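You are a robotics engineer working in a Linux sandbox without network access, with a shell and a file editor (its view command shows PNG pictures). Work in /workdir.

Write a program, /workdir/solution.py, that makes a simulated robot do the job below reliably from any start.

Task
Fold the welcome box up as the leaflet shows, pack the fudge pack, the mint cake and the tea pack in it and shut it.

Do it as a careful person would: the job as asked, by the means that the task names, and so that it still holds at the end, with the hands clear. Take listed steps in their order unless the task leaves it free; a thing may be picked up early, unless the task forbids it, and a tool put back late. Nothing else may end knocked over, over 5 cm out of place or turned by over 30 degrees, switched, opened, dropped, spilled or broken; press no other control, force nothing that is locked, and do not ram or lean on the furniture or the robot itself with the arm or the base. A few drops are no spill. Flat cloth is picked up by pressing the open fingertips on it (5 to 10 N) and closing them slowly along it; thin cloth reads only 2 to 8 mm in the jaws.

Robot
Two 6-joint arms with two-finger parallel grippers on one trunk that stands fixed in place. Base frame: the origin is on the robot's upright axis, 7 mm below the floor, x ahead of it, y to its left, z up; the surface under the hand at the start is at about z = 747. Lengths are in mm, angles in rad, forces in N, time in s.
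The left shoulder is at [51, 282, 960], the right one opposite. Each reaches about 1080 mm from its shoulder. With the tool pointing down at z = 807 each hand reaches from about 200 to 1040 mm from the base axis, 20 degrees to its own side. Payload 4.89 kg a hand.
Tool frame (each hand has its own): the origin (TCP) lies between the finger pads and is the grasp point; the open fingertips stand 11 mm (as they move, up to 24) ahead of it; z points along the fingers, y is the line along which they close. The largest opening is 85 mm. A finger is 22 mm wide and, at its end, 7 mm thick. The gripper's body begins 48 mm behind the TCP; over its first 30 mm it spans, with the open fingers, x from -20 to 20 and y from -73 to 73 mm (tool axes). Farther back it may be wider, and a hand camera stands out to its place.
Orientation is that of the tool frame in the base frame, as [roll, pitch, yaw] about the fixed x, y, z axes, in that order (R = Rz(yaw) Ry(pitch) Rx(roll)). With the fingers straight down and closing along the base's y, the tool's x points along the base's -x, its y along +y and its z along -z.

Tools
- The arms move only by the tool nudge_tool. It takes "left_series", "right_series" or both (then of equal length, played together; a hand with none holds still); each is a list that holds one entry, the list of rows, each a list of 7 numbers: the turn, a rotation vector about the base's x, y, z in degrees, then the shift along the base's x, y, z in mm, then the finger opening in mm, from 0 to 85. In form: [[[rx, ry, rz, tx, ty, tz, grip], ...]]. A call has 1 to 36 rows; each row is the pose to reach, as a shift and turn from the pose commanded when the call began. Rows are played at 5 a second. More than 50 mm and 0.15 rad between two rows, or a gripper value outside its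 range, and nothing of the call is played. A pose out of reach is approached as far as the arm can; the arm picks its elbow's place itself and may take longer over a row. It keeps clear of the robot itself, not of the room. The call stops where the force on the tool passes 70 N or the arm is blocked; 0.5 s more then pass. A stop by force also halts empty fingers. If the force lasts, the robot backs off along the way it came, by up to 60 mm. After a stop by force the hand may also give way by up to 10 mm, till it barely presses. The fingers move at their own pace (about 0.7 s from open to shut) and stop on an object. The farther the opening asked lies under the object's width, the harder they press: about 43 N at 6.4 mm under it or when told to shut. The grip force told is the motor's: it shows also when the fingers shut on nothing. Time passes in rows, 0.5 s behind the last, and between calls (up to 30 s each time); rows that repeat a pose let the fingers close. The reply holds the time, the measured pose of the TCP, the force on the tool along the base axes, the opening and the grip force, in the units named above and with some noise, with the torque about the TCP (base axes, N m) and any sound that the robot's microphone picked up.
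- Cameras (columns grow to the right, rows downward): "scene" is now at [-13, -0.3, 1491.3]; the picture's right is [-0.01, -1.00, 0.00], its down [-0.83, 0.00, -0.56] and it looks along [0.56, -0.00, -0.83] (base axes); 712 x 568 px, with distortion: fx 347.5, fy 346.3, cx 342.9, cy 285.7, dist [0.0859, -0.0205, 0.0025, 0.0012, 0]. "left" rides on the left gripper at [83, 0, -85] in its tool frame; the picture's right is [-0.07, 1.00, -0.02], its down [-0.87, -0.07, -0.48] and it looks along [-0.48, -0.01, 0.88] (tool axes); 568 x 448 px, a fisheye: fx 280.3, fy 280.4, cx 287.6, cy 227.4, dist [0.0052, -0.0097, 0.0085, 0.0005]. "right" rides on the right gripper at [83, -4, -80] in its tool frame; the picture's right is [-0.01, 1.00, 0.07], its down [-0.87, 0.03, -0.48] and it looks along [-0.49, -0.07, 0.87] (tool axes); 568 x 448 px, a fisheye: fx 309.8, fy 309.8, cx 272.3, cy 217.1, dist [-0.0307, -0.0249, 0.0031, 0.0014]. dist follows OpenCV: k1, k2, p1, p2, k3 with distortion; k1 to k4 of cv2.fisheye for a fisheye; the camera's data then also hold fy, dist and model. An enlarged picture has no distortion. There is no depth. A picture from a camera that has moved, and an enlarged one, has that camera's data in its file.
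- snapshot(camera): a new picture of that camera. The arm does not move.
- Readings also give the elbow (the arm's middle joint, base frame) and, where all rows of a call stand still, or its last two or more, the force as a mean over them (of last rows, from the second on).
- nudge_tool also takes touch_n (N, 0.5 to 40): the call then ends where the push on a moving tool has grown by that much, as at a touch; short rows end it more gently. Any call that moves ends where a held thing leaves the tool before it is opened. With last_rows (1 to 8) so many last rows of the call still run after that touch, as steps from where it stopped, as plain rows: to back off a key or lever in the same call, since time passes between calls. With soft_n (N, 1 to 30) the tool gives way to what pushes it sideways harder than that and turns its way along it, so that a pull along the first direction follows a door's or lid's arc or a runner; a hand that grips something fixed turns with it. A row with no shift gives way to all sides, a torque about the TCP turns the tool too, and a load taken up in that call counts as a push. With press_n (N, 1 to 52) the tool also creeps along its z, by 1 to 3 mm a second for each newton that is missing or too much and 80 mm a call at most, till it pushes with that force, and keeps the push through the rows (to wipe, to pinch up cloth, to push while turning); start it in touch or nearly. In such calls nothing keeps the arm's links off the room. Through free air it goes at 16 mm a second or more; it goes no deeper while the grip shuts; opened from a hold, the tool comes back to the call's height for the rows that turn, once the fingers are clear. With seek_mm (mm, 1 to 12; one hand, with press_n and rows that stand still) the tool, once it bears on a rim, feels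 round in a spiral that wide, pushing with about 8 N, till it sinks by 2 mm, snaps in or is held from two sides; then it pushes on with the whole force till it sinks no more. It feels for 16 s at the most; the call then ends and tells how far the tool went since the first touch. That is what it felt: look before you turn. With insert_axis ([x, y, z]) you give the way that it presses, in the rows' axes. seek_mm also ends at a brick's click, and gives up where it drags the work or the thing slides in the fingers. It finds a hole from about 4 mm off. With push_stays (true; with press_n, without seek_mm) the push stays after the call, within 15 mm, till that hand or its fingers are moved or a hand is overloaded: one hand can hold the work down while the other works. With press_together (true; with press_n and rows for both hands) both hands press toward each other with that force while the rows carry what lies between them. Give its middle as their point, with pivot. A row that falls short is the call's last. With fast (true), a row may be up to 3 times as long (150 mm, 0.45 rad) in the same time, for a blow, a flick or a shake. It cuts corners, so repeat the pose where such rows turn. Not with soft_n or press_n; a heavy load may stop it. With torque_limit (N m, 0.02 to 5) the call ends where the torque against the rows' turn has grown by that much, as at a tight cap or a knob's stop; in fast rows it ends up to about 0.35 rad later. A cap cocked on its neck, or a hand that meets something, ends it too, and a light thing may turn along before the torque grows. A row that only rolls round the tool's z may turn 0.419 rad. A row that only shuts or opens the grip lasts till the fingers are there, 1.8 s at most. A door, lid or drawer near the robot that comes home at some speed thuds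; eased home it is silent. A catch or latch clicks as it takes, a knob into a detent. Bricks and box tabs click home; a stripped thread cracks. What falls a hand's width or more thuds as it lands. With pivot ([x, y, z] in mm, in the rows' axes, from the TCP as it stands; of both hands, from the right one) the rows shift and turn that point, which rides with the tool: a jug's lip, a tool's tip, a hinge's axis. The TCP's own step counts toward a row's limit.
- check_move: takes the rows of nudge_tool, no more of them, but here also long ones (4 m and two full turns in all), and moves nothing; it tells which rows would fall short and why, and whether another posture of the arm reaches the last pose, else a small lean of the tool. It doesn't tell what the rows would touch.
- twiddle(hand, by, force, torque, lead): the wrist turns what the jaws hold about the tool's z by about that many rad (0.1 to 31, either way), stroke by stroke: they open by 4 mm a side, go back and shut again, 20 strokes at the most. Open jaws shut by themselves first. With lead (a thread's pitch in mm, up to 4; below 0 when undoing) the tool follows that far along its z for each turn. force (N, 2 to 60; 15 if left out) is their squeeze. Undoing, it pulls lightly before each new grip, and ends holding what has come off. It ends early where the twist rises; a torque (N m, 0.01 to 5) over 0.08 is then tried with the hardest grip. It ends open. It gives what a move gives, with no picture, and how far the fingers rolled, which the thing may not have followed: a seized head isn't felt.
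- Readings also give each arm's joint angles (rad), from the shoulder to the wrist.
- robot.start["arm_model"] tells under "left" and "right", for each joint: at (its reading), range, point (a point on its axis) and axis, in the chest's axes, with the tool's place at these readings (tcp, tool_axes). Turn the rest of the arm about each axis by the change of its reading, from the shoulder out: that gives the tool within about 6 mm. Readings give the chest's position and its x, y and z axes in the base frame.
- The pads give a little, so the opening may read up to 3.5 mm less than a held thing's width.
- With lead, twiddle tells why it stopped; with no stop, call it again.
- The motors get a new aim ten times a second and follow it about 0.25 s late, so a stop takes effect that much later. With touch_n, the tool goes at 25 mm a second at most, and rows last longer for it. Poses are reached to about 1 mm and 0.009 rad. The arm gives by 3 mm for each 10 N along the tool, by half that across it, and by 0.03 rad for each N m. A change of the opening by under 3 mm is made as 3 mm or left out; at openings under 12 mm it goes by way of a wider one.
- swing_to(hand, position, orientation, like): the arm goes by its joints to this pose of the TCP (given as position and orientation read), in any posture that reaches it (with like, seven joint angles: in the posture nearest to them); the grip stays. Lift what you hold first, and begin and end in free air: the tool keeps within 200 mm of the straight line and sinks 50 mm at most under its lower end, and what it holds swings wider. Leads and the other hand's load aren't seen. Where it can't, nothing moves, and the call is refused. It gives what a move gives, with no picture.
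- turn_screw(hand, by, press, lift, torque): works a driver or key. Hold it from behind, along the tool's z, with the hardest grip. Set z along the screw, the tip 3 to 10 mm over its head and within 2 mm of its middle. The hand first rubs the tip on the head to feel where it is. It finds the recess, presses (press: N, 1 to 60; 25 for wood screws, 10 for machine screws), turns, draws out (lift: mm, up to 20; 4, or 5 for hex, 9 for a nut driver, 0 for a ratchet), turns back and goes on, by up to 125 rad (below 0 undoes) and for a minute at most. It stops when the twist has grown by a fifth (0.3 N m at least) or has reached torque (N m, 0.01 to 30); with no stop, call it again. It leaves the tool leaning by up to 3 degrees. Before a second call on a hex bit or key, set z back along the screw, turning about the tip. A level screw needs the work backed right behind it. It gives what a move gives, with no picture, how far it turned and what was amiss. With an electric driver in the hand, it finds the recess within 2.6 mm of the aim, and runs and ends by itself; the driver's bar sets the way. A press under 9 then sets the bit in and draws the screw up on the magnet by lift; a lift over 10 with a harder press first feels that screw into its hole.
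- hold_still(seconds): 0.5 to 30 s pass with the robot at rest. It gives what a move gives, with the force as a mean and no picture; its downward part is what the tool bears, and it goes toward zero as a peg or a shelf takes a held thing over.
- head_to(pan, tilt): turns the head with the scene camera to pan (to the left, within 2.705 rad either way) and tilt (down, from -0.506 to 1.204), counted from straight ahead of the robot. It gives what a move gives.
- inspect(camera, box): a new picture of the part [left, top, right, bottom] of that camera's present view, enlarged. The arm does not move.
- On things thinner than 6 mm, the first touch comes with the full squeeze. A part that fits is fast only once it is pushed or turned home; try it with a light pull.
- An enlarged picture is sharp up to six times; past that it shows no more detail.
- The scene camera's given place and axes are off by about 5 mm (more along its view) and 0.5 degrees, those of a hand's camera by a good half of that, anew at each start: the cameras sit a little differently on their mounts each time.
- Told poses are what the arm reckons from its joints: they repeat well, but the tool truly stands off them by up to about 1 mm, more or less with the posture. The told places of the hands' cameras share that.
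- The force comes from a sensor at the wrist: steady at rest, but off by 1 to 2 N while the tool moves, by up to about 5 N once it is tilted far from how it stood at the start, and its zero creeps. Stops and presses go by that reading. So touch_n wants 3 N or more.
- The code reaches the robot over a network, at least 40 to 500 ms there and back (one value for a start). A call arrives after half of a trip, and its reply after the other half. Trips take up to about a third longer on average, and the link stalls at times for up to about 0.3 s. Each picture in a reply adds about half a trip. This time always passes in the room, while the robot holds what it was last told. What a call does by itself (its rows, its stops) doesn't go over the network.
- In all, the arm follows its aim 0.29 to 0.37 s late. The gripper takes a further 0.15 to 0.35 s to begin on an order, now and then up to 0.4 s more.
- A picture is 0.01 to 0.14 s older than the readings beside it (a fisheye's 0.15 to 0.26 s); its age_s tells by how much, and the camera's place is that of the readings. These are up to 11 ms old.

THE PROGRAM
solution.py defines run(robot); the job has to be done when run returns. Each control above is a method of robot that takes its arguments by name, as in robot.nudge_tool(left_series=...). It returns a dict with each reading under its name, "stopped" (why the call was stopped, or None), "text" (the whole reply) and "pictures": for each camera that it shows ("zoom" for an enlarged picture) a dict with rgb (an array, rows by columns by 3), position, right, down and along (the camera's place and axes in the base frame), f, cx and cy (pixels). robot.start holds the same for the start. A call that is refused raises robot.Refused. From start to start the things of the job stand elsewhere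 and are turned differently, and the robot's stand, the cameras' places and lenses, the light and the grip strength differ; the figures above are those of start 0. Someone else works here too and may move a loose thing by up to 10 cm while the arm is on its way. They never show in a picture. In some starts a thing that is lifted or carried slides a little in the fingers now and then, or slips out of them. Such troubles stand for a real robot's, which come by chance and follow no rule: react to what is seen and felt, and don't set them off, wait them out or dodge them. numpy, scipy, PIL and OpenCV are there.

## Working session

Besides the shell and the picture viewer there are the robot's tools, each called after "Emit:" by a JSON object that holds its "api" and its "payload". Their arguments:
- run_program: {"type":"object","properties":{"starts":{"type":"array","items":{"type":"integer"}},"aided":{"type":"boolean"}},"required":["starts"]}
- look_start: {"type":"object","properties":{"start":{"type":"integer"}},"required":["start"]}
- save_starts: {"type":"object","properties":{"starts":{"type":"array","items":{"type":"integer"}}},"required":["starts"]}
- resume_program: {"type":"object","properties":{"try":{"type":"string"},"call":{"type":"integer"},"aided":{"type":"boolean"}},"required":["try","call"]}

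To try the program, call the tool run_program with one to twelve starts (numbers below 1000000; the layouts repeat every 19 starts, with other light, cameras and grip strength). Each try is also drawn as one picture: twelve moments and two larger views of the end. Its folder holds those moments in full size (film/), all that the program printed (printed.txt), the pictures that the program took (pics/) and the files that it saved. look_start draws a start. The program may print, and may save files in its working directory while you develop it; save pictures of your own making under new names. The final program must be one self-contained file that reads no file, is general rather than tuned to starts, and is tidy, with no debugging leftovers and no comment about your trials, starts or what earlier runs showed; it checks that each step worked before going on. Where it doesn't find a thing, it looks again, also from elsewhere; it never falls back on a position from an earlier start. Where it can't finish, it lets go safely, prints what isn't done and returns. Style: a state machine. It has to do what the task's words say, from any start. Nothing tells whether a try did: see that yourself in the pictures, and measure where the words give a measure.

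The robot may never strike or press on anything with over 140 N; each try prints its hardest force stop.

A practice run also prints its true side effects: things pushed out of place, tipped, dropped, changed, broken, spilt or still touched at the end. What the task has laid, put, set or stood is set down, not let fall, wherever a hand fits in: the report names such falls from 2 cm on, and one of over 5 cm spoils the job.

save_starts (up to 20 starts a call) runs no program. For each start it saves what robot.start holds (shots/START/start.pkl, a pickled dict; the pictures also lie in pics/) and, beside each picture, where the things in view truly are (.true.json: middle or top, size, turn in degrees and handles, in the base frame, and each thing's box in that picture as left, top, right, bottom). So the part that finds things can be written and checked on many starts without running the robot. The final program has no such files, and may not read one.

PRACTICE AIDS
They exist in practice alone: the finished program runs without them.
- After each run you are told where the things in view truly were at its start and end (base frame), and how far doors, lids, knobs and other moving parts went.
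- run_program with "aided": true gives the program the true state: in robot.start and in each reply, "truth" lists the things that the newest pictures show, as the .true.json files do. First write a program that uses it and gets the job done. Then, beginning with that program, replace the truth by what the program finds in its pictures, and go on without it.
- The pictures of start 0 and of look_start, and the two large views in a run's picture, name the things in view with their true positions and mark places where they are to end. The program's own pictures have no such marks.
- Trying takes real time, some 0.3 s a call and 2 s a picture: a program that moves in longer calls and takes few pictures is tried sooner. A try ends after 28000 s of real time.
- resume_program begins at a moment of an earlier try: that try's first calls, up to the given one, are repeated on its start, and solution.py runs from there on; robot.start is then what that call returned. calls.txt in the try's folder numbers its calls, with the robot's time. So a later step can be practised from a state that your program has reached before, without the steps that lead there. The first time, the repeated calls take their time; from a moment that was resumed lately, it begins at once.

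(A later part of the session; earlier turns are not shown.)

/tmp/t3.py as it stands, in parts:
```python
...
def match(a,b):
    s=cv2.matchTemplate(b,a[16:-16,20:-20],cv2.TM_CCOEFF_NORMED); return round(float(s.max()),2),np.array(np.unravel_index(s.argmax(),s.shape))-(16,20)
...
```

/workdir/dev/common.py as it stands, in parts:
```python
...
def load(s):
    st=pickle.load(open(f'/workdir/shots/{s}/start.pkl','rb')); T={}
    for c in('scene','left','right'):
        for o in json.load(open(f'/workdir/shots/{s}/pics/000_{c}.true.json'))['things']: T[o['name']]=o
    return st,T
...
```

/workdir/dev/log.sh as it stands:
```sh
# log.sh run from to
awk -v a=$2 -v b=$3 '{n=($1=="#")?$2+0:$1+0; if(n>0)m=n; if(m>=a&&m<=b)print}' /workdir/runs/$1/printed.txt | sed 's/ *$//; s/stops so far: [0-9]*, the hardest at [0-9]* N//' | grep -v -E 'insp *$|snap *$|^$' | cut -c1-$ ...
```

Emit:
{"api": "run_program", "payload": {"starts": [1,3,6,10,12,14], "aided": true}}

```text
start 1: the program ran to its end; ended at 1234 s after 548 calls; force stops 0; side effects: none; picture: runs/062_start1/film.png
truly, at the start (base frame, mm): welcome box middle [415.0, 42.0, 741.0], turned -80.0 degrees; fudge pack middle [425.0, 425.0, 750.0], turned -46.0 degrees; welcome box inside top [419.0, 43.0, 743.0], turned -80.0 degrees; mint cake middle [370.0, -320.0, 749.0], turned 92.0 degrees; tea pack middle [563.0, -183.0, 752.0], turned -88.0 degrees; welcome box left lid wing middle [583.0, 189.0, 741.0], turned to 0.0 degrees (shut 90.0, open 0.0); welcome box right back ear middle [530.0, -68.0, 741.0], turned to 0.0 degrees (shut 90.0, open 0.0); welcome box right inner wall middle [450.0, -159.0, 741.0], turned to 0.0 degrees (shut 90.0, open 0.0); welcome box right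 lid wing middle [623.0, -39.0, 741.0], turned to 0.0 degrees (shut 90.0, open 0.0); welcome box right wall top middle [444.0, -125.0, 741.0], turned to 0.0 degrees (shut 90.0, open 0.0); welcome box left back ear middle [485.0, 185.0, 741.0], turned to 0.0 degrees (shut 90.0, open 0.0); welcome box right outer wall middle [438.0, -91.0, 741.0], turned to 0.0 degrees (shut 90.0, open 0.0); welcome box lid middle [601.0, 75.0, 741.0], turned to -0.0 degrees (shut 90.0, open 0.0); welcome box tuck flap middle [690.0, 90.0, 741.0], turned to -0.0 degrees (shut 90.0, open 0.0); box leaflet middle [837.0, 58.0, 873.0], turned -88.0 degrees; welcome box back wall middle [509.0, 59.0, 741.0], turned to -0.0 degrees (shut 90.0, open 0.0)
truly, at the end (base frame, mm): welcome box middle [551.0, -22.0, 741.0], turned -90.0 degrees; fudge pack middle [425.0, 433.0, 750.0], turned -45.0 degrees; welcome box inside top [555.0, -22.0, 743.0], turned -90.0 degrees; mint cake middle [442.0, -404.0, 749.0], turned 93.0 degrees; tea pack middle [574.0, -346.0, 752.0], turned -85.0 degrees; welcome box right lid wing middle [620.0, -138.0, 868.0], turned to 1.0 degrees (shut 90.0, open 0.0); welcome box right wall top middle [551.0, -122.0, 805.0], turned to 84.3 degrees (shut 90.0, open 0.0); welcome box left lid wing middle [620.0, 93.0, 868.0], turned to 0.0 degrees (shut 90.0, open 0.0); welcome box right outer wall middle [551.0, -126.0, 773.0], turned to 89.6 degrees (shut 90.0, open 0.0); welcome box right inner wall middle [551.0, -118.0, 774.0], turned to 95.1 degrees (shut 90.0, open 0.0); welcome box left wall top middle [551.0, 78.0, 805.0], turned to 85.1 degrees (shut 90.0, open 0.0); welcome box tuck flap middle [627.0, -22.0, 957.0], turned to -0.9 degrees (shut 90.0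, open 0.0)
truly, parts that move: welcome box left lid wing turns from 90 (shut) to 0 (open) degrees: 0 at the start, 0 to 0 on the way, 0 at the end; welcome box right back ear turns from 90 (shut) to 0 (open) degrees: 0 at the start, -28.5 to 161.1 on the way, 89.6 at the end; welcome box right inner wall turns from 90 (shut) to 0 (open) degrees: 0 at the start, 0 to 109.3 on the way, 95.1 at the end; welcome box right lid wing turns from 90 (shut) to 0 (open) degrees: 0 at the start, 0 to 10.1 on the way, 1 at the end; welcome box right wall top turns from 90 (shut) to 0 (open) degrees: 0 at the start, -0.1 to 99.2 on the way, 84.3 at the end; welcome box left back ear turns from 90 (shut) to 0 (open) degrees: 0 at the start, -28.5 to 157.9 on the way, 89.6 at the end; welcome box right outer wall turns from 90 (shut) to 0 (open) degrees: 0 at the start, 0 to 90.4 on the way, 89.6 at the end; welcome box lid turns from 90 (shut) to 0 (open) degrees: -0 at the start, -24.1 to 34.5 on the way, -3.2 at the end

start 3: the program ran to its end; ended at 853 s after 414 calls; force stops 0; side effects: none; picture: runs/062_start3/film.png
truly, at the start (base frame, mm): welcome box middle [462.0, 45.0, 739.0], turned -87.0 degrees; fudge pack middle [561.0, -283.0, 749.0], turned -162.0 degrees; welcome box inside top [466.0, 45.0, 741.0], turned -87.0 degrees; mint cake middle [542.0, 441.0, 745.0], turned 154.0 degrees; tea pack middle [738.0, -156.0, 750.0], turned 84.0 degrees; welcome box left back ear middle [548.0, 179.0, 739.0], turned to 0.0 degrees (shut 90.0, open 0.0); welcome box left outer wall middle [454.0, 180.0, 739.0], turned to 0.0 degrees (shut 90.0, open 0.0); welcome box left wall top middle [452.0, 214.0, 739.0], turned to 0.0 degrees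 (shut 90.0, open 0.0); welcome box left inner wall middle [450.0, 249.0, 739.0], turned to 0.0 degrees (shut 90.0, open 0.0); welcome box left lid wing middle [646.0, 171.0, 739.0], turned to 0.0 degrees (shut 90.0, open 0.0); welcome box right lid wing middle [659.0, -59.0, 739.0], turned to 0.0 degrees (shut 90.0, open 0.0); welcome box back wall middle [557.0, 50.0, 739.0], turned to -0.0 degrees (shut 90.0, open 0.0); welcome box left front ear middle [360.0, 168.0, 739.0], turned to -0.0 degrees (shut 90.0, open 0.0); welcome box right back ear middle [564.0, -78.0, 739.0], turned to 0.0 degrees (shut 90.0, open 0.0); welcome box lid middle [651.0, 56.0, 739.0], turned to -0.0 degrees (shut 90.0, open 0.0); welcome box right inner wall middle [474.0, -159.0, 739.0], turned to 0.0 degrees (shut 90.0, open 0.0)
truly, at the end (base frame, mm): welcome box middle [538.0, 140.0, 739.0], turned -140.0 degrees; fudge pack middle [497.0, 92.0, 752.0], turned 137.0 degrees; welcome box inside top [541.0, 137.0, 741.0], turned -140.0 degrees; mint cake middle [592.0, 179.0, 748.0], turned 139.0 degrees; tea pack middle [771.0, -231.0, 750.0], turned 90.0 degrees; welcome box front wall middle [497.0, 189.0, 771.0], turned to 89.5 degrees (shut 90.0, open 0.0); welcome box tuck flap middle [583.0, 87.0, 955.0], turned to -0.9 degrees (shut 90.0, open 0.0); welcome box left front ear middle [592.0, 232.0, 770.0], turned to 89.6 degrees (shut 90.0, open 0.0); welcome box left wall top middle [615.0, 205.0, 803.0], turned to 85.9 degrees (shut 90.0, open 0.0); welcome box left lid wing middle [669.0, 165.0, 866.0], turned to 0.0 degrees (shut 90.0, open 0.0); welcome box left inner wall middle [612.0, 202.0, 772.0], turned to 93.4 degrees (shut 90.0, open 0.0); welcome box left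 outer wall middle [617.0, 207.0, 771.0], turned to 89.6 degrees (shut 90.0, open 0.0); welcome box lid middle [581.0, 90.0, 865.0], turned to -2.8 degrees (shut 90.0, open 0.0); welcome box right front ear middle [439.0, 103.0, 770.0], turned to 89.6 degrees (shut 90.0, open 0.0); welcome box right wall top middle [462.0, 75.0, 803.0], turned to 84.7 degrees (shut 90.0, open 0.0); welcome box left back ear middle [637.0, 178.0, 769.0], turned to 89.6 degrees (shut 90.0, open 0.0)
truly, parts that move: welcome box left back ear turns from 90 (shut) to 0 (open) degrees: 0 at the start, -27.8 to 158.1 on the way, 89.6 at the end; welcome box left outer wall turns from 90 (shut) to 0 (open) degrees: 0 at the start, 0 to 90.4 on the way, 89.6 at the end; welcome box left wall top turns from 90 (shut) to 0 (open) degrees: 0 at the start, -0.1 to 99.1 on the way, 85.9 at the end; welcome box left inner wall turns from 90 (shut) to 0 (open) degrees: 0 at the start, 0 to 108.3 on the way, 93.4 at the end; welcome box left lid wing turns from 90 (shut) to 0 (open) degrees: 0 at the start, 0 to 0 on the way, 0 at the end; welcome box right lid wing turns from 90 (shut) to 0 (open) degrees: 0 at the start, -0.2 to 9.4 on the way, 0.8 at the end; welcome box back wall turns from 90 (shut) to 0 (open) degrees: -0 at the start, -0 to 147.8 on the way, 90.6 at the end; welcome box left front ear turns from 90 (shut) to 0 (open) degrees: -0 at the start, -37.6 to 164.9 on the way, 89.6 at the end

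start 6: the program ran to its end; ended at 701 s after 385 calls; force stops 1, the hardest at 75 N; side effects: none; picture: runs/062_start6/film.png
truly, at the start (base frame, mm): welcome box middle [674.0, -28.0, 735.0], turned -80.0 degrees; fudge pack middle [649.0, 383.0, 745.0], turned 165.0 degrees; welcome box inside top [678.0, -27.0, 736.0], turned -80.0 degrees; mint cake middle [577.0, -336.0, 742.0], turned 143.0 degrees; tea pack middle [883.0, -224.0, 746.0], turned -167.0 degrees; welcome box left inner wall middle [638.0, 173.0, 735.0], turned to 0.0 degrees (shut 90.0, open 0.0); welcome box left wall top middle [644.0, 139.0, 735.0], turned to 0.0 degrees (shut 90.0, open 0.0); welcome box right front ear middle [604.0, -171.0, 735.0], turned to -0.0 degrees (shut 90.0, open 0.0); welcome box left outer wall middle [650.0, 105.0, 735.0], turned to 0.0 degrees (shut 90.0, open 0.0); welcome box left front ear middle [559.0, 82.0, 735.0], turned to -0.0 degrees (shut 90.0, open 0.0); welcome box right inner wall middle [710.0, -229.0, 735.0], turned to 0.0 degrees (shut 90.0, open 0.0); welcome box right wall top middle [704.0, -195.0, 735.0], turned to 0.0 degrees (shut 90.0, open 0.0); welcome box right outer wall middle [698.0, -161.0, 735.0], turned to 0.0 degrees (shut 90.0, open 0.0); welcome box left back ear middle [744.0, 115.0, 735.0], turned to 0.0 degrees (shut 90.0, open 0.0); welcome box front wall middle [580.0, -45.0, 735.0], turned to 0.0 degrees (shut 90.0, open 0.0); welcome box right back ear middle [789.0, -138.0, 735.0], turned to 0.0 degrees (shut 90.0, open 0.0)
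truly, at the end (base frame, mm): welcome box middle [630.0, -102.0, 736.0], turned -104.0 degrees; fudge pack middle [650.0, 384.0, 745.0], turned 165.0 degrees; welcome box inside top [634.0, -103.0, 738.0], turned -104.0 degrees; mint cake middle [577.0, -336.0, 742.0], turned 143.0 degrees; tea pack middle [849.0, -308.0, 746.0], turned -166.0 degrees; welcome box right lid wing middle [674.0, -232.0, 861.0], turned to 1.4 degrees (shut 90.0, open 0.0); welcome box right front ear middle [515.0, -202.0, 763.0], turned to -26.6 degrees (shut 90.0, open 0.0); welcome box right wall top middle [607.0, -199.0, 800.0], turned to 81.1 degrees (shut 90.0, open 0.0); welcome box right outer wall middle [605.0, -202.0, 768.0], turned to 89.6 degrees (shut 90.0, open 0.0); welcome box right inner wall middle [607.0, -195.0, 769.0], turned to 98.1 degrees (shut 90.0, open 0.0); welcome box right back ear middle [641.0, -208.0, 767.0], turned to 89.6 degrees (shut 90.0, open 0.0); welcome box tuck flap middle [715.0, -124.0, 949.0], turned to -1.0 degrees (shut 90.0, open 0.0); welcome box lid middle [703.0, -121.0, 859.0], turned to -3.6 degrees (shut 90.0, open 0.0)
truly, parts that move: welcome box left inner wall turns from 90 (shut) to 0 (open) degrees: 0 at the start, 0 to 102.3 on the way, 56.2 at the end; welcome box left wall top turns from 90 (shut) to 0 (open) degrees: 0 at the start, 0 to 34.8 on the way, 16.7 at the end; welcome box right front ear turns from 90 (shut) to 0 (open) degrees: -0 at the start, -27.9 to -0 on the way, -26.6 at the end; welcome box left outer wall turns from 90 (shut) to 0 (open) degrees: 0 at the start, 0 to 91.2 on the way, 51.6 at the end; welcome box left front ear turns from 90 (shut) to 0 (open) degrees: -0 at the start, -27.9 to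 162.5 on the way, 85.5 at the end; welcome box right inner wall turns from 90 (shut) to 0 (open) degrees: 0 at the start, 0 to 109.9 on the way, 98.1 at the end; welcome box right wall top turns from 90 (shut) to 0 (open) degrees: 0 at the start, -2.1 to 86.2 on the way, 81.1 at the end; welcome box right outer wall turns from 90 (shut) to 0 (open) degrees: 0 at the start, 0 to 93.2 on the way, 89.6 at the end

start 10: the program ran to its end; ended at 669 s after 332 calls; force stops 0; side effects: none; picture: runs/062_start10/film.png
truly, at the start (base frame, mm): welcome box middle [482.0, 160.0, 738.0], turned -15.0 degrees; fudge pack middle [434.0, -350.0, 747.0], turned 134.0 degrees; welcome box inside top [483.0, 164.0, 739.0], turned -15.0 degrees; mint cake middle [298.0, 336.0, 744.0], turned 85.0 degrees; tea pack middle [584.0, -104.0, 747.0], turned 150.0 degrees; welcome box tuck flap middle [553.0, 430.0, 738.0], turned to -0.0 degrees (shut 90.0, open 0.0); welcome box lid middle [530.0, 343.0, 738.0], turned to -0.0 degrees (shut 90.0, open 0.0); welcome box right lid wing middle [642.0, 315.0, 738.0], turned to 0.0 degrees (shut 90.0, open 0.0); welcome box back wall middle [506.0, 252.0, 738.0], turned to -0.0 degrees (shut 90.0, open 0.0); welcome box right back ear middle [630.0, 218.0, 738.0], turned to 0.0 degrees (shut 90.0, open 0.0); welcome box left lid wing middle [419.0, 374.0, 738.0], turned to 0.0 degrees (shut 90.0, open 0.0); welcome box left back ear middle [382.0, 284.0, 738.0], turned to 0.0 degrees (shut 90.0, open 0.0); welcome box right front ear middle [583.0, 36.0, 738.0], turned to -0.0 degrees (shut 90.0, open 0.0); welcome box right outer wall middle [613.0, 126.0, 738.0], turned to 0.0 degrees (shut 90.0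, open 0.0); welcome box right wall top middle [646.0, 117.0, 738.0], turned to 0.0 degrees (shut 90.0, open 0.0); welcome box front wall middle [458.0, 68.0, 738.0], turned to 0.0 degrees (shut 90.0, open 0.0)
truly, at the end (base frame, mm): welcome box middle [572.0, -21.0, 738.0], turned -87.0 degrees; fudge pack middle [434.0, -350.0, 747.0], turned 134.0 degrees; welcome box inside top [576.0, -21.0, 739.0], turned -87.0 degrees; mint cake middle [426.0, 503.0, 744.0], turned 84.0 degrees; tea pack middle [606.0, -348.0, 747.0], turned 148.0 degrees; welcome box right lid wing middle [647.0, -132.0, 864.0], turned to 1.2 degrees (shut 90.0, open 0.0); welcome box right wall top middle [578.0, -121.0, 801.0], turned to 86.7 degrees (shut 90.0, open 0.0); welcome box left lid wing middle [633.0, 98.0, 864.0], turned to 0.0 degrees (shut 90.0, open 0.0); welcome box right outer wall middle [578.0, -125.0, 770.0], turned to 89.6 degrees (shut 90.0, open 0.0); welcome box right inner wall middle [577.0, -117.0, 770.0], turned to 92.6 degrees (shut 90.0, open 0.0); welcome box left wall top middle [565.0, 79.0, 801.0], turned to 85.0 degrees (shut 90.0, open 0.0)
truly, parts that move: welcome box tuck flap turns from 90 (shut) to 0 (open) degrees: -0 at the start, -3.8 to -0 on the way, -1 at the end; welcome box lid turns from 90 (shut) to 0 (open) degrees: -0 at the start, -23.8 to 34.1 on the way, -2.7 at the end; welcome box right lid wing turns from 90 (shut) to 0 (open) degrees: 0 at the start, 0 to 8.8 on the way, 1.2 at the end; welcome box back wall turns from 90 (shut) to 0 (open) degrees: -0 at the start, -0 to 148 on the way, 89.2 at the end; welcome box right back ear turns from 90 (shut) to 0 (open) degrees: 0 at the start, -27.9 to 158.2 on the way, 89.5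 at the end; welcome box left lid wing turns from 90 (shut) to 0 (open) degrees: 0 at the start, 0 to 0 on the way, 0 at the end; welcome box left back ear turns from 90 (shut) to 0 (open) degrees: 0 at the start, -27.9 to 156.2 on the way, 89.9 at the end; welcome box right front ear turns from 90 (shut) to 0 (open) degrees: -0 at the start, -39.8 to 165.2 on the way, 89.6 at the end

start 12: the program ran to its end; ended at 864 s after 353 calls; force stops 0; side effects: none; picture: runs/062_start12/film.png
truly, at the start (base frame, mm): welcome box middle [384.0, 83.0, 742.0], turned -96.0 degrees; fudge pack middle [351.0, 397.0, 752.0], turned 70.0 degrees; welcome box inside top [388.0, 83.0, 744.0], turned -96.0 degrees; mint cake middle [558.0, -150.0, 749.0], turned -59.0 degrees; tea pack middle [307.0, -226.0, 752.0], turned -140.0 degrees; welcome box left back ear middle [491.0, 201.0, 742.0], turned to 0.0 degrees (shut 90.0, open 0.0); welcome box left inner wall middle [405.0, 286.0, 742.0], turned to 0.0 degrees (shut 90.0, open 0.0); welcome box left wall top middle [401.0, 252.0, 742.0], turned to 0.0 degrees (shut 90.0, open 0.0); welcome box left lid wing middle [585.0, 179.0, 742.0], turned to 0.0 degrees (shut 90.0, open 0.0); welcome box left outer wall middle [398.0, 217.0, 742.0], turned to 0.0 degrees (shut 90.0, open 0.0); welcome box right lid wing middle [562.0, -51.0, 742.0], turned to 0.0 degrees (shut 90.0, open 0.0); welcome box left front ear middle [303.0, 220.0, 742.0], turned to -0.0 degrees (shut 90.0, open 0.0); welcome box back wall middle [479.0, 73.0, 742.0], turned to -0.0 degrees (shut 90.0, open 0.0); welcome box lid middle [572.0, 64.0, 742.0], turned to -0.0 degrees (shut 90.0, open 0.0); welcome box right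 back ear middle [465.0, -54.0, 742.0], turned to 0.0 degrees (shut 90.0, open 0.0); welcome box tuck flap middle [662.0, 55.0, 742.0], turned to -0.0 degrees (shut 90.0, open 0.0)
truly, at the end (base frame, mm): welcome box middle [554.0, -24.0, 742.0], turned -87.0 degrees; fudge pack middle [550.0, 43.0, 755.0], turned 4.0 degrees; mint cake middle [559.0, -85.0, 752.0], turned 6.0 degrees; welcome box right wall top middle [559.0, -124.0, 805.0], turned to 86.2 degrees (shut 90.0, open 0.0); welcome box right front ear middle [523.0, -126.0, 773.0], turned to 89.6 degrees (shut 90.0, open 0.0); welcome box right outer wall middle [559.0, -127.0, 774.0], turned to 89.6 degrees (shut 90.0, open 0.0); welcome box right lid wing middle [558.0, -116.0, 780.0], turned to 89.0 degrees (shut 90.0, open 0.0); welcome box right inner wall middle [558.0, -120.0, 775.0], turned to 93.2 degrees (shut 90.0, open 0.0); welcome box left wall top middle [549.0, 76.0, 805.0], turned to 84.5 degrees (shut 90.0, open 0.0); welcome box left front ear middle [513.0, 74.0, 773.0], turned to 89.6 degrees (shut 90.0, open 0.0)
truly, parts that move: welcome box left back ear turns from 90 (shut) to 0 (open) degrees: 0 at the start, -28.7 to 157.9 on the way, 89.6 at the end; welcome box left inner wall turns from 90 (shut) to 0 (open) degrees: 0 at the start, 0 to 107.5 on the way, 94.8 at the end; welcome box left wall top turns from 90 (shut) to 0 (open) degrees: 0 at the start, -0.1 to 99.3 on the way, 84.5 at the end; welcome box left lid wing turns from 90 (shut) to 0 (open) degrees: 0 at the start, 0 to 96 on the way, 89 at the end; welcome box left outer wall turns from 90 (shut) to 0 (open) degrees: 0 at the start, 0 to 90.3 on the way, 89.6 at the end; welcome box right lid wing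 turns from 90 (shut) to 0 (open) degrees: 0 at the start, 0 to 95.9 on the way, 89 at the end; welcome box left front ear turns from 90 (shut) to 0 (open) degrees: -0 at the start, -26.7 to 161.1 on the way, 89.6 at the end; welcome box back wall turns from 90 (shut) to 0 (open) degrees: -0 at the start, -0 to 148.2 on the way, 91.2 at the end

start 14: the program ran to its end; ended at 228 s after 130 calls; force stops 0; side effects: ww fudge broken; picture: runs/062_start14/film.png
truly, at the start (base frame, mm): welcome box middle [685.0, 77.0, 734.0], turned -97.0 degrees; fudge pack middle [737.0, -354.0, 743.0], turned -48.0 degrees; welcome box inside top [689.0, 76.0, 735.0], turned -97.0 degrees; mint cake middle [757.0, 368.0, 740.0], turned -46.0 degrees; tea pack middle [835.0, -207.0, 744.0], turned -119.0 degrees; welcome box left inner wall middle [711.0, 279.0, 734.0], turned to 0.0 degrees (shut 90.0, open 0.0); welcome box left wall top middle [707.0, 245.0, 734.0], turned to 0.0 degrees (shut 90.0, open 0.0); welcome box left outer wall middle [703.0, 211.0, 734.0], turned to 0.0 degrees (shut 90.0, open 0.0); welcome box left front ear middle [608.0, 216.0, 734.0], turned to -0.0 degrees (shut 90.0, open 0.0); welcome box left back ear middle [795.0, 192.0, 734.0], turned to 0.0 degrees (shut 90.0, open 0.0); welcome box left lid wing middle [889.0, 167.0, 734.0], turned to 0.0 degrees (shut 90.0, open 0.0); welcome box front wall middle [591.0, 89.0, 734.0], turned to 0.0 degrees (shut 90.0, open 0.0); welcome box back wall middle [780.0, 65.0, 734.0], turned to -0.0 degrees (shut 90.0, open 0.0); welcome box right inner wall middle [660.0, -126.0, 734.0], turned to 0.0 degrees (shut 90.0, open 0.0); welcome box right wall top middle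 [664.0, -92.0, 734.0], turned to 0.0 degrees (shut 90.0, open 0.0); welcome box lid middle [873.0, 53.0, 734.0], turned to -0.0 degrees (shut 90.0, open 0.0)
truly, at the end (base frame, mm): welcome box middle [685.0, 77.0, 734.0], turned -97.0 degrees; fudge pack middle [802.0, -499.0, 743.0], turned -44.0 degrees; welcome box inside top [689.0, 76.0, 735.0], turned -97.0 degrees; mint cake middle [757.0, 368.0, 740.0], turned -46.0 degrees; tea pack middle [835.0, -207.0, 744.0], turned -119.0 degrees; welcome box left front ear middle [608.0, 216.0, 734.0], turned to 0.0 degrees (shut 90.0, open 0.0)
truly, parts that move: welcome box left inner wall turns from 90 (shut) to 0 (open) degrees: 0 at the start, 0 to 0 on the way, -0 at the end; welcome box left wall top turns from 90 (shut) to 0 (open) degrees: 0 at the start, 0 to 0 on the way, -0 at the end; welcome box left outer wall turns from 90 (shut) to 0 (open) degrees: 0 at the start, 0 to 0 on the way, 0 at the end; welcome box left front ear turns from 90 (shut) to 0 (open) degrees: -0 at the start, -0 to -0 on the way, 0 at the end; welcome box left back ear turns from 90 (shut) to 0 (open) degrees: 0 at the start, 0 to 0 on the way, 0 at the end; welcome box left lid wing turns from 90 (shut) to 0 (open) degrees: 0 at the start, 0 to 0 on the way, 0 at the end; welcome box front wall turns from 90 (shut) to 0 (open) degrees: 0 at the start, 0 to 0 on the way, 0 at the end; welcome box back wall turns from 90 (shut) to 0 (open) degrees: -0 at the start, -0 to -0 on the way, -0 at the end
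```

```bash
cd /workdir; for s in 1 3 6 10 12 14; do echo "== $s"; grep -n -E "^Trouble|^Not done|^The box|Traceback|Error" runs/062_start$s/printed.txt | cut -c1-200 | sed 's/Trouble with//' | awk -F: '{k=$2 $3; if(k!=p)print; p=k}'; done
```

```text
== 1
306: rolling the side walls over: the box was moved
357: packing the fudge pack, the mint cake and the tea pack: the box was moved
398: packing the fudge pack, the mint cake and the tea pack: the fudge pack slipped out
421: packing the fudge pack, the mint cake and the tea pack: the box was moved
645: packing the fudge pack, the mint cake and the tea pack: it still is not right
647:Not done: packing the fudge pack, the mint cake and the tea pack; folding the tuck flap; shutting the lid
== 3
348: packing the fudge pack, the mint cake and the tea pack: the box was moved
507: packing the fudge pack, the mint cake and the tea pack: it still is not right
509:Not done: packing the fudge pack, the mint cake and the tea pack; folding the tuck flap; shutting the lid
== 6
189: rolling the side walls over: nothing to hold down under the hand
249: rolling the side walls over: stopped in row 6 (left hand): the force on the tool passed its limit at 75 N (the readings are from after the stop); the commanded pose is now the measure
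277: packing the fudge pack, the mint cake and the tea pack: the fudge pack met something on its way down
292: packing the fudge pack, the mint cake and the tea pack: cannot see the tea pack
452: packing the fudge pack, the mint cake and the tea pack: it still is not right
454:Not done: packing the fudge pack, the mint cake and the tea pack; folding the tuck flap; shutting the lid
== 10
30: moving the packs out of the way: a pose is out of reach
291: packing the fudge pack, the mint cake and the tea pack: the fudge pack is not where it should be
399: packing the fudge pack, the mint cake and the tea pack: it still is not right
401:Not done: packing the fudge pack, the mint cake and the tea pack; folding the tuck flap; shutting the lid
== 12
93: folding the front wall up: a pose is out of reach
95: taking the hands away: a pose is out of reach
419:The box is folded, packed and shut.
== 14
113: moving the packs out of the way: the tea pack is out of reach
148: moving the packs out of the way: it still is not right
150:Not done: moving the packs out of the way; laying the blank straight; folding the front wall up; folding the back wall up; bringing the box within reach; folding the ears in; setting the walls upr
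```

```bash
cd /workdir && sh dev/log.sh 062_start14 18 100 170 | grep -v "can_reach chec" | head -110; ls runs/062_start14; grep -v nudge runs/062_start14/calls.txt | head -5
```

```text
# 19 find_blank err(-0.8,-0.5,1.1) 0.5
# [-2.1 -0.8  4.8  0.2 -0.   0.2] [ 1.6 -0.3 -4.1  0.   0.2 -0. ] [ 3.9 -1.1  6.6  0.1  0.2 -0.1]
# site 1 [ 685.  -180.   731.4] -18.0 [ 685.  -200.   731.4] -18.0
22 0s can_bring_to chec  every row is in reach
23 53s line_up r(451,151,94.8) F(0,0,0)
#    seen f 103x50 off 6.1 [-0.2 -1.1 11.6]
25 55s line_up r(421,107,33.1) F(0,1,0)
#    print 0.0 [-0.2 -1.1  0.6] 0
27 58s take r(421,107,7.1) F(-0,0,1)
28 60s take r(421,108,6.4) F(0,-0,0) g48.4/6
29 63s take r(420,108,6.6) F(0,0,0) g46.0/14
30 65s carry r(556,191,28.5) F(0,0,-0) g46.0/15 f@801,-499,765,-48,t0
31 67s set_down r(556,191,6.3) F(-0,1,0) g46.0/15 f@801,-499,743,-48,t0
32 70s set_down r(556,191,5.9) F(0,0,0)
33 71s set_down r(557,190,43.9) F(0,0,0)
34 74s withdraw l(-286,-305,300.0) F(1,0,-0) r(507,-201,299.5) F(0,0,0)
36 0s can_bring_to chec  every row is in reach
37 79s line_up r(586,233,94.4) F(-0,0,0)
#    seen f 103x49 off 5.3 [ 0.7 -1.4 11.6]
39 81s line_up r(555,191,32.3) F(-0,1,1)
#    print 0.0 [ 0.7 -1.4  0.6] 0
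41 83s take r(556,191,5.6) F(-0,0,1)
42 85s take r(555,191,6.0) F(0,0,-0) g46.8/7
43 88s take r(556,191,6.3) F(0,0,-0) g45.2/18
44 89s carry r(556,190,28.6) F(-0,0,-1) g45.2/18 f@801,-499,766,-48,t0
45 92s set_down r(556,191,5.8) F(-0,1,-0) g45.2/18 f@802,-499,743,-48,t0
46 94s set_down r(556,190,5.4) F(0,-0,1)
47 95s set_down r(556,190,43.8) F(1,1,-0)
48 98s withdraw l(-286,-305,300.1) F(0,1,-0) r(507,-202,299.0) F(0,0,-0)
50 0s can_bring_to chec  every row is in reach
51 104s line_up r(585,234,94.7) F(-0,0,0)
#    seen f 103x48 off 5.8 [ 0.1 -1.  11.6]
53 107s line_up r(555,191,32.6) F(0,1,0)
#    print 0.0 [ 0.1 -1.   0.6] 0
55 109s take r(555,191,6.2) F(0,1,0)
56 111s take r(556,192,6.2) F(-0,0,0) g46.0/9
57 114s take r(556,192,6.2) F(0,0,-0) g44.4/19  heard: crack
58 115s carry r(556,190,28.3) F(0,0,-0) g44.4/19 f@801,-498,765,-47,t0
59 117s set_down r(556,191,6.3) F(-0,0,1) g44.4/19 f@802,-499,743,-47,t0
60 120s set_down r(556,191,5.9) F(0,0,0)
61 121s set_down r(556,190,43.9) F(-0,-0,0)
62 124s withdraw l(-287,-305,300.0) F(-0,1,-0) r(507,-201,299.0) F(-0,0,0)
64 0s can_bring_to chec  every row is in reach
65 129s line_up r(584,235,94.5) F(-0,-1,0)
#    seen f 103x47 off 5.0 [-0.  -1.  11.6]
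67 131s line_up r(554,191,31.9) F(-0,0,0)
#    print 0.0 [-0.  -1.   0.6] 0
69 133s take r(554,191,6.0) F(0,0,1)
70 135s take r(555,191,6.1) F(-0,0,0) g45.2/9
71 138s take r(555,191,6.1) F(0,1,0) g44.0/20
72 139s carry r(556,190,28.1) F(0,0,-0) g44.0/20 f@801,-499,765,-46,t0
73 141s set_down r(556,191,6.2) F(-0,-0,1) g44.0/20 f@802,-499,743,-46,t0
74 144s set_down r(556,191,5.8) F(0,1,1)
75 145s set_down r(556,191,43.9) F(0,0,0)
76 148s withdraw l(-287,-305,300.0) F(1,0,1) r(507,-202,299.1) F(0,0,0)
78 0s can_bring_to chec  every row is in reach
79 153s line_up r(583,235,94.3) F(0,0,1)
#    seen f 103x46 off 6.5 [-0.3 -1.2 11.6]
81 155s line_up r(556,191,32.8) F(0,1,0)
#    print 0.0 [-0.3 -1.2  0.6] 0
83 157s take r(556,192,6.3) F(0,1,1)
84 159s take r(556,191,6.2) F(0,0,0) g44.8/7
85 162s take r(556,191,6.0) F(0,1,-0) g43.2/18
86 163s carry r(556,190,27.8) F(-0,1,-0) g43.2/18 f@801,-499,765,-45,t0
87 165s set_down r(556,191,5.7) F(0,0,2) g43.2/17 f@802,-499,743,-45,t0
88 167s set_down r(556,191,5.3) F(0,0,1)
89 169s set_down r(556,190,43.9) F(0,0,0)
90 173s withdraw l(-287,-305,300.0) F(-0,0,1) r(506,-201,299.1) F(-0,0,0)
92 0s can_bring_to chec  left hand would fall short: row 1, 2, 3, 4, 5 (row 1: joint 3 at its end (1 is at the shoulder); short by 76.0 mm and 0.192 rad; another posture 
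93 0s can_bring_to chec  left hand would fall short: row 1, 2, 3, 4, 5 (row 1: joint 3 at its end (1 is at the shoulder); short by 105.0 mm and 0.157 rad; another posture
94 0s can_bring_to chec  left hand would fall short: row 1, 2, 3, 4, 5 (row 1: joint 3 at its end (1 is at the shoulder); short by 75.0 mm and 0.192 rad; another posture 
95 0s can_bring_to chec  left hand would fall short: row 1, 2, 3, 4, 5 (row 1: joint 3 at its end (1 is at the shoulder); short by 120.0 mm and 0.192 rad; another posture
96 0s can_bring_to chec  left hand would fall short: row 1, 2, 3, 4, 5 (row 1: joint 3 at its end (1 is at the shoulder); short by 76.0 mm and 0.192 rad; another posture 
97 0s can_bring_to chec  left hand would fall short: row 1, 2, 3, 4, 5 (row 1: joint 3 at its end (1 is at the shoulder); short by 105.0 mm and 0.157 rad; another posture
98 0s can_bring_to chec  left hand would fall short: row 1, 2, 3, 4, 5 (row 1: joint 3 at its end (1 is at the shoulder); short by 75.0 mm and 0.192 rad; another posture 
99 0s can_bring_to chec  left hand would fall short: row 1, 2, 3, 4, 5 (row 1: joint 3 at its end (1 is at the shoulder); short by 149.0 mm and 0.262 rad; another posture
Trouble with moving the packs out of the way: the tea pack is out of reach
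100 177s withdraw l(-287,-305,300.0) F(-0,0,1) r(506,-201,299.4) F(-0,0,0)
calls.txt
film
film.png
pics
printed.txt
site.npz
solution.py
states.json
views.pkl
2 4.1 s head_to
3 4.3 s snapshot
5 10.4 s snapshot
7 15.7 s snapshot
12 28.7 s snapshot
```

View /workdir/runs/062_start14/film.png

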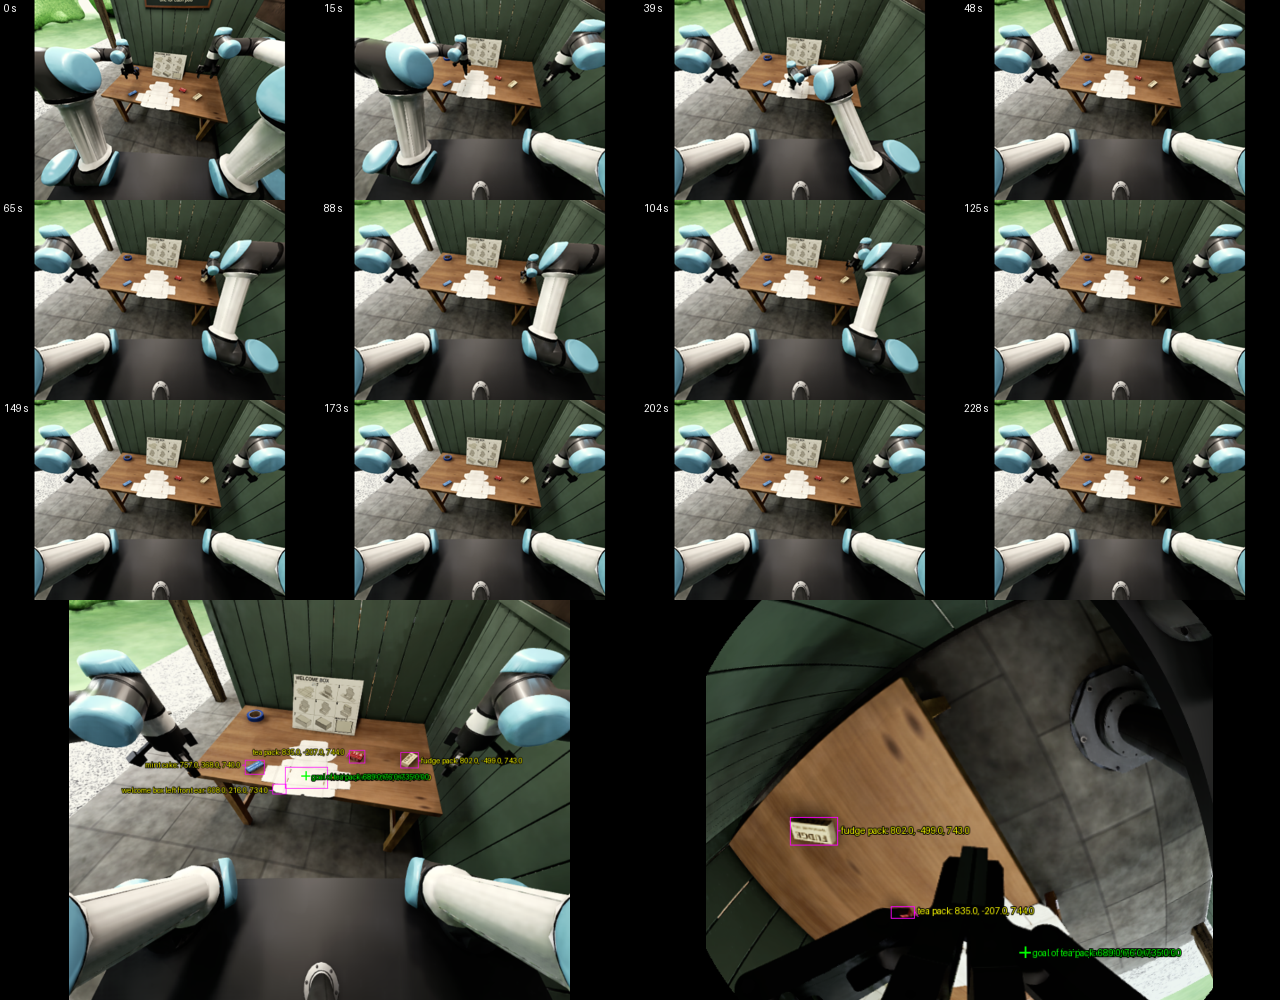

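```bash
cd /workdir
cat > /tmp/g.py <<'P'
import json,glob,re,sys,numpy as np
for d in sorted(glob.glob('/workdir/runs/'+sys.argv[1])):
    S=json.load(open(d+'/states.json')); out=[]; last=0
    for l in open(d+'/printed.txt'):
        m=re.match(r'(\d+) \d+s (take|squeeze) (l|r)\(.*?\) F\(.*?\)(?: g([\d.]+)/(\d+))?',l)
        if m:
            n=int(m[1]); st=S[str(n)]; s='-1' if m[3]=='l' else '1'; aim=st['aim'][s]; T=st['T']
            if aim[6]==S[str(n-1)]['aim'][s][6]: continue
            name=min([k for k in T if k in('fudge pack','mint cake','tea pack')],key=lambda k:np.linalg.norm(np.array(T[k]['centre'][:2])-aim[:2])); w=sorted(T[name]['size'])[1]
            if n>last+1: out.append('| %s%.1f'%(name[0],w))
            out.append('%.1f>%s/%s'%(aim[6]-w,m[4] and round(float(m[4])-w,1),m[5])); last=n
    print(d[-10:],*out)
P
python3 /tmp/g.py '06[12]*'; python3 -c "
import json;S=json.load(open('/workdir/runs/062_start14/states.json'))
for n in ('25','40','60','90'): print(S[n]['T']['fudge pack'])"
```

```text
061_start1 | m49.0 19.5>None/None | m49.0 -6.0>-1.4/9 -9.2>-2.2/16 | t56.0 18.7>None/None | t56.0 -6.8>-0.9/13 | f47.0 22.8>None/None | f47.0 -2.7>-0.7/5 -5.9>-1.0/11 -9.1>-1.5/16 | m49.0 18.6>None/None | m49.0 -6.9>-1.7/10 -10.1>-2.2/20 | t56.0 17.9>None/None | t56.0 -7.6>None/None -10.8>None/None -14.0>None/None -17.2>None/None -20.4>None/None | t56.0 18.4>None/None | t56.0 -7.1>-0.9/13 -10.3>-1.1/21
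61_start10 | m47.0 19.8>None/None | m47.0 -5.7>-1.4/14
061_start2 | m48.0 19.9>None/None | m48.0 -5.6>-1.2/12 -8.8>-2.0/18 | t52.0 18.2>None/None | t52.0 -7.3>-0.8/15 | f49.0 22.3>None/None | f49.0 -3.2>-0.9/5 -6.4>-1.4/13 -9.6>-2.2/24 | m48.0 19.5>None/None | m48.0 -6.0>-1.7/12 -9.2>-2.5/18 | t52.0 19.6>None/None | t52.0 -5.9>-0.8/11 -9.1>-1.3/24
061_start3 | t55.0 18.2>None/None | t55.0 -7.3>-1.3/17 | f48.0 21.7>None/None | f48.0 -3.8>-1.1/8 -7.0>-1.6/14 | f48.0 21.7>None/None | f48.0 -3.8>-1.1/8 -7.0>-1.6/14 | m43.0 18.8>None/None | m43.0 -6.7>-2.3/13 | t55.0 18.4>None/None | t55.0 -7.1>-1.3/14
061_start5 | t54.0 17.1>None/None | t54.0 -8.4>-1.2/21 | f45.0 22.7>None/None | f45.0 -2.8>-0.6/6 -6.0>-1.5/13 -9.2>-1.8/20 | f45.0 21.7>None/None | f45.0 -3.8>-1.5/7 -7.0>-2.1/13 | m43.0 18.6>None/None | m43.0 -6.9>-2.2/13 | t54.0 18.2>None/None | t54.0 -7.3>-1.2/20
061_start6 | t51.0 19.2>None/None | t51.0 -6.3>-1.8/23 | f47.0 23.6>None/None | f47.0 -1.9>-0.2/6 -5.1>-1.4/22 | m46.0 19.9>None/None | m46.0 -5.6>-2.3/23 | t51.0 18.3>None/None | t51.0 -7.2>-1.8/26
062_start1 | m49.0 -3.9>-1.4/6 -7.1>-1.7/12 -10.3>-2.2/20 | t56.0 -6.7>-0.9/12 -9.9>-1.1/21 | f47.0 -2.8>-0.7/4 -6.0>-1.0/11 -9.2>-1.5/16 | f47.0 -3.0>-0.2/4 -6.2>-1.0/11 -9.4>-1.5/21 | f47.0 -3.0>-0.7/5 -6.2>-1.0/12 -9.4>-1.5/21 | f47.0 -3.0>-0.7/5 -6.2>-1.0/11 -9.4>-1.8/20 | f47.0 -3.9>-0.7/7 -7.1>-1.0/12 -10.3>-1.8/20 | f47.0 -3.0>-0.7/6 -6.2>-1.0/11 -9.4>-1.8/20 | f47.0 -3.0>-0.2/5 -6.2>-1.0/11 -9.4>-1.5/21 | f47.0 -3.0>-0.7/5 -6.2>-1.0/11 -9.4>-1.8/20 | f47.0 -3.0>-0.7/4 -6.2>-1.0/11 -9.4>-1.8/20 | f47.0 -3.9>-0.7/6 -7.1>-1.0/12 -10.3>-1.5/20 | f47.0 -3.0>-0.7/4 -6.2>-1.0/11 -9.4>-1.8/21 | f47.0 -3.0>-0.7/5 -6.2>-1.0/11 -9.4>-1.8/20 | f47.0 -3.0>-0.2/4 -6.2>-1.0/11 -9.4>-1.5/20 | f47.0 -3.0>-0.2/5 -6.2>-1.0/11 -9.4>-1.5/20
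62_start10 | m47.0 -2.6>-0.5/4 -5.8>-1.4/13 -9.0>-3.8/19 | t53.0 -7.0>-1.4/19
62_start12 | t49.0 -5.9>-1.5/17 | m44.0 -2.9>-0.8/9 -6.1>-1.2/17 | f46.0 -1.6>0.1/4 -4.8>-0.8/15 | m44.0 -2.6>-0.8/8 -5.8>-1.2/17 | t49.0 -7.4>-1.5/20
62_start14 | f49.0 -2.4>-0.6/6 -5.6>-3.0/14 | f49.0 -3.9>-2.2/7 -7.1>-3.8/18 | f49.0 -5.0>-3.0/9 -8.2>-4.6/19 | f49.0 -5.3>-3.8/9 -8.5>-5.0/20 | f49.0 -6.0>-4.2/7 -9.2>-5.8/18 | f49.0 -7.7>-5.4/12 -10.9>-7.0/19 | f49.0 -8.6>-6.2/9 -11.8>-7.8/23
062_start3 | f48.0 -3.8>-1.1/8 -7.0>-1.6/14 | t55.0 -4.9>-1.1/10 -8.1>-1.8/20 | f48.0 -3.7>-1.1/8 -6.9>-1.6/14 | m43.0 -4.5>-1.9/8 -7.7>-2.3/16 | t55.0 -5.4>-1.3/11 -8.6>-2.2/21 | t55.0 -5.4>-1.3/10 -8.6>-2.2/21 | t55.0 -6.6>-1.8/13 -9.8>-2.6/21 | t55.0 -6.6>-2.2/13 -9.8>-2.6/21
062_start6 | t51.0 -4.1>-0.6/18 | f47.0 -1.4>None/None | f47.0 -4.6>-2.6/13
{'name': 'fudge pack', 'centre': [737.0, -354.0, 743.0], 'size': [103.0, 49.0, 22.0], 'yaw': -48.0, 'tilt': 0, 'foot_top_z': [732.0, 754.0]}
{'name': 'fudge pack', 'centre': [801.0, -499.0, 743.0], 'size': [103.0, 49.0, 22.0], 'yaw': -48.0, 'tilt': 0, 'foot_top_z': [732.0, 754.0]}
{'name': 'fudge pack', 'centre': [802.0, -498.0, 743.0], 'size': [103.0, 49.0, 22.0], 'yaw': -47.0, 'tilt': 0, 'foot_top_z': [732.0, 754.0]}
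{'name': 'fudge pack', 'centre': [802.0, -499.0, 743.0], 'size': [103.0, 49.0, 22.0], 'yaw': -45.0, 'tilt': 0, 'foot_top_z': [732.0, 754.0]}
```

```bash
cd /workdir && sed -n '300,312p;345,440p' runs/062_start1/printed.txt | sed 's/ *$//' | grep -v -E 'insp$|snap$|can_bring' | cut -c1-190
```

```text
264 696s withdraw l(-423,-128,299.6) F(0,-0,-1) r(378,-134,298.8) F(-1,-0,0) Linner=60 Louter=52 Lrim=55
# 265 roll_sides 0.4s err(-1.1,0.3,0.1) -0.3 a0.89 B91/88 lid-6/-3 Louter50/52 Linner30/60 Rinner92/95
266 700s approach l(-252,0,109.5) F(-0,-1,-0) r(30,-4,88.5) F(-0,0,0)
267 704s approach l(-252,-0,29.8) F(-0,-1,0) r(30,-5,15.3) F(-1,-1,1)
Trouble with rolling the side walls over: the box was moved
269 709s withdraw l(-422,-130,299.7) F(-0,-1,-1) r(377,-133,299.1) F(-1,-0,-1)
# 270 roll_sides 0.4s err(-1.1,0.4,0.1) -0.3 a0.89 B91/88 lid-6/-3 Louter50/52 Linner30/60 Rinner92/95
271 714s approach l(-252,-0,109.5) F(-0,-0,-1) r(30,-5,88.7) F(-0,-0,0)
272 718s approach l(-252,0,29.8) F(-0,-0,0) r(30,-5,14.6) F(-1,-1,0)
#    print 1.0 [ 0.1 -1.3  0.1] 0
304 788s take l(-446,-124,7.0) F(-0,-1,0)
305 790s take l(-446,-125,6.7) F(-0,-1,-0) g46.3/4
306 792s take l(-446,-125,7.2) F(-0,-1,-1) g46.0/11
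307 795s take l(-446,-125,6.8) F(-0,-1,-1) g45.5/16
308 798s carry l(-200,-0,42.1) F(-1,-2,-1) g45.5/16 B=89 f@550,179,786,0,t0
310 802s carry l(-446,-124,42.5) F(0,-1,-1) g45.5/17 f@426,426,786,-46,t0
311 805s set_down l(-446,-125,5.9) F(-0,-1,0) g45.5/16 f@425,425,750,-46,t0
312 807s set_down l(-446,-124,5.6) F(-0,-1,0)
313 808s set_down l(-445,-125,44.6) F(-0,-1,-1)
Trouble with packing the fudge pack, the mint cake and the tea pack: the box was moved
314 811s withdraw l(-421,-131,299.7) F(-0,-0,-0) r(378,-131,299.9) F(-1,-0,-0)
# 315 fill_box 0.3s err(0.8,0.1,0.1) -0.4 a0.95 Linner92/94 Rinner92/95
318 815s line_up l(-411,-79,94.4) F(-0,-1,-1)
#    seen f 98x47 off 5.9 [ 0.4 -0.7 10.6]
320 817s line_up l(-447,-121,31.7) F(-0,-1,-0)
#    print 1.0 [ 0.4 -0.7  0.1] 0
322 820s take l(-447,-121,6.2) F(0,-1,0)
323 822s take l(-447,-121,5.8) F(0,-1,-0) g46.8/4
324 825s take l(-447,-121,6.5) F(-0,-1,-0) g46.0/11
325 827s take l(-447,-121,6.8) F(-0,-1,-0) g45.5/21
326 830s carry l(-200,-0,42.3) F(-0,-1,-1) g45.5/20 f@549,179,787,0,t0
328 834s carry l(-448,-122,41.6) F(0,-1,-1) g45.5/21 f@425,426,786,-45,t0
329 837s set_down l(-447,-121,5.5) F(-0,-1,-0) g45.5/20 f@426,426,750,-45,t0
330 839s set_down l(-447,-121,5.3) F(-0,-1,0)
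331 840s set_down l(-447,-121,44.0) F(0,-1,-1)
Trouble with packing the fudge pack, the mint cake and the tea pack: the box was moved
332 843s withdraw l(-422,-127,299.4) F(-1,-1,-1) r(378,-134,299.9) F(-1,0,-0)
# 333 fill_box 0.3s err(1.0,0.8,0.1) -0.1 a0.94 lid-5/-3 Linner92/94 Rinner92/95
336 847s line_up l(-410,-82,94.3) F(-0,-0,0)
#    seen f 97x47 off 5.0 [-0.1 -1.1 10.6]
338 849s line_up l(-446,-123,31.5) F(0,-1,0)
#    print 1.0 [-0.1 -1.1  0.1] 0
340 852s take l(-447,-122,5.8) F(-0,-1,-0)
341 854s take l(-446,-122,6.0) F(-0,-1,-0) g46.3/5
342 857s take l(-446,-122,5.7) F(-0,-1,-0) g46.0/12
343 859s take l(-446,-122,6.4) F(-0,-1,-0) g45.5/21
344 862s carry l(-200,0,41.5) F(-1,-1,-1) g45.5/20 f@548,179,786,0,t0
346 866s carry l(-447,-122,41.6) F(-0,-1,-1) f@425,427,750,-45,t0
Trouble with packing the fudge pack, the mint cake and the tea pack: the fudge pack slipped out
347 867s withdraw l(-446,-123,48.5) F(-0,-0,-0) r(379,-131,300.0) F(-1,0,0)  stopped in row 1 (left hand): the held thing left the tool; the commanded pose is now the measured one
348 870s withdraw l(-421,-130,299.6) F(-0,-0,-1) r(379,-131,299.9) F(-1,-1,0)
# 349 fill_box 0.3s err(0.9,0.8,0.1) -0.2 a0.95 Linner92/94 Rinner92/95
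352 874s line_up l(-414,-82,94.6) F(-1,-1,-0)
#    seen f 98x47 off 4.9 [ 0.8 -0.5 10.6]
354 876s line_up l(-448,-123,32.0) F(-0,-1,-0)
#    print 2.0 [ 0.8 -0.5  0.1] 0
356 879s take l(-449,-123,6.2) F(-0,-1,0)
357 881s take l(-449,-123,6.5) F(-0,-1,-1) g46.3/5
358 884s take l(-449,-123,7.0) F(-0,-1,-1) g46.0/11
359 886s take l(-449,-123,6.7) F(-1,-1,-1) g45.2/20
360 889s carry l(-200,-0,42.0) F(-1,-1,-1) g45.2/21 f@549,179,787,0,t0
362 893s carry l(-449,-123,42.1) F(0,-1,-1) g45.2/21 f@425,428,787,-45,t0
363 896s set_down l(-449,-123,5.3) F(-0,-1,0) g45.2/20 f@426,428,750,-45,t0
364 898s set_down l(-450,-123,5.0) F(0,-1,-0)
365 899s set_down l(-449,-123,43.7) F(-0,-1,-1)
Trouble with packing the fudge pack, the mint cake and the tea pack: the box was moved
366 902s withdraw l(-422,-129,299.2) F(-0,-1,-1) r(378,-131,299.9) F(-1,0,-1)
# 367 fill_box 0.3s err(1.2,0.6,0.1) -0.3 a0.90 lid-5/-3 Linner92/94 Rinner92/95
370 906s line_up l(-414,-82,93.6) F(-1,0,-0)
#    seen f 98x47 off 4.5 [-0.2 -0.5 10.6]
372 908s line_up l(-449,-123,31.4) F(-0,-1,-0)
#    print 1.4 [-0.2 -0.5  0.1] 0
374 911s take l(-449,-122,5.6) F(-0,-1,0)
375 913s take l(-449,-123,5.8) F(-0,-1,-0) g46.3/7
376 916s take l(-449,-122,6.4) F(-0,-1,-1) g46.0/12
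377 918s take l(-449,-122,6.8) F(-0,-1,-0) g45.2/20
378 922s carry l(-200,-0,41.7) F(-1,-1,-1) g45.2/20 f@549,179,786,0,t0
380 926s carry l(-449,-123,41.3) F(-0,-1,-1) g45.2/21 f@426,428,786,-45,t0
381 928s set_down l(-449,-123,5.7) F(-1,-1,0) g45.2/20 f@426,428,750,-45,t0
```

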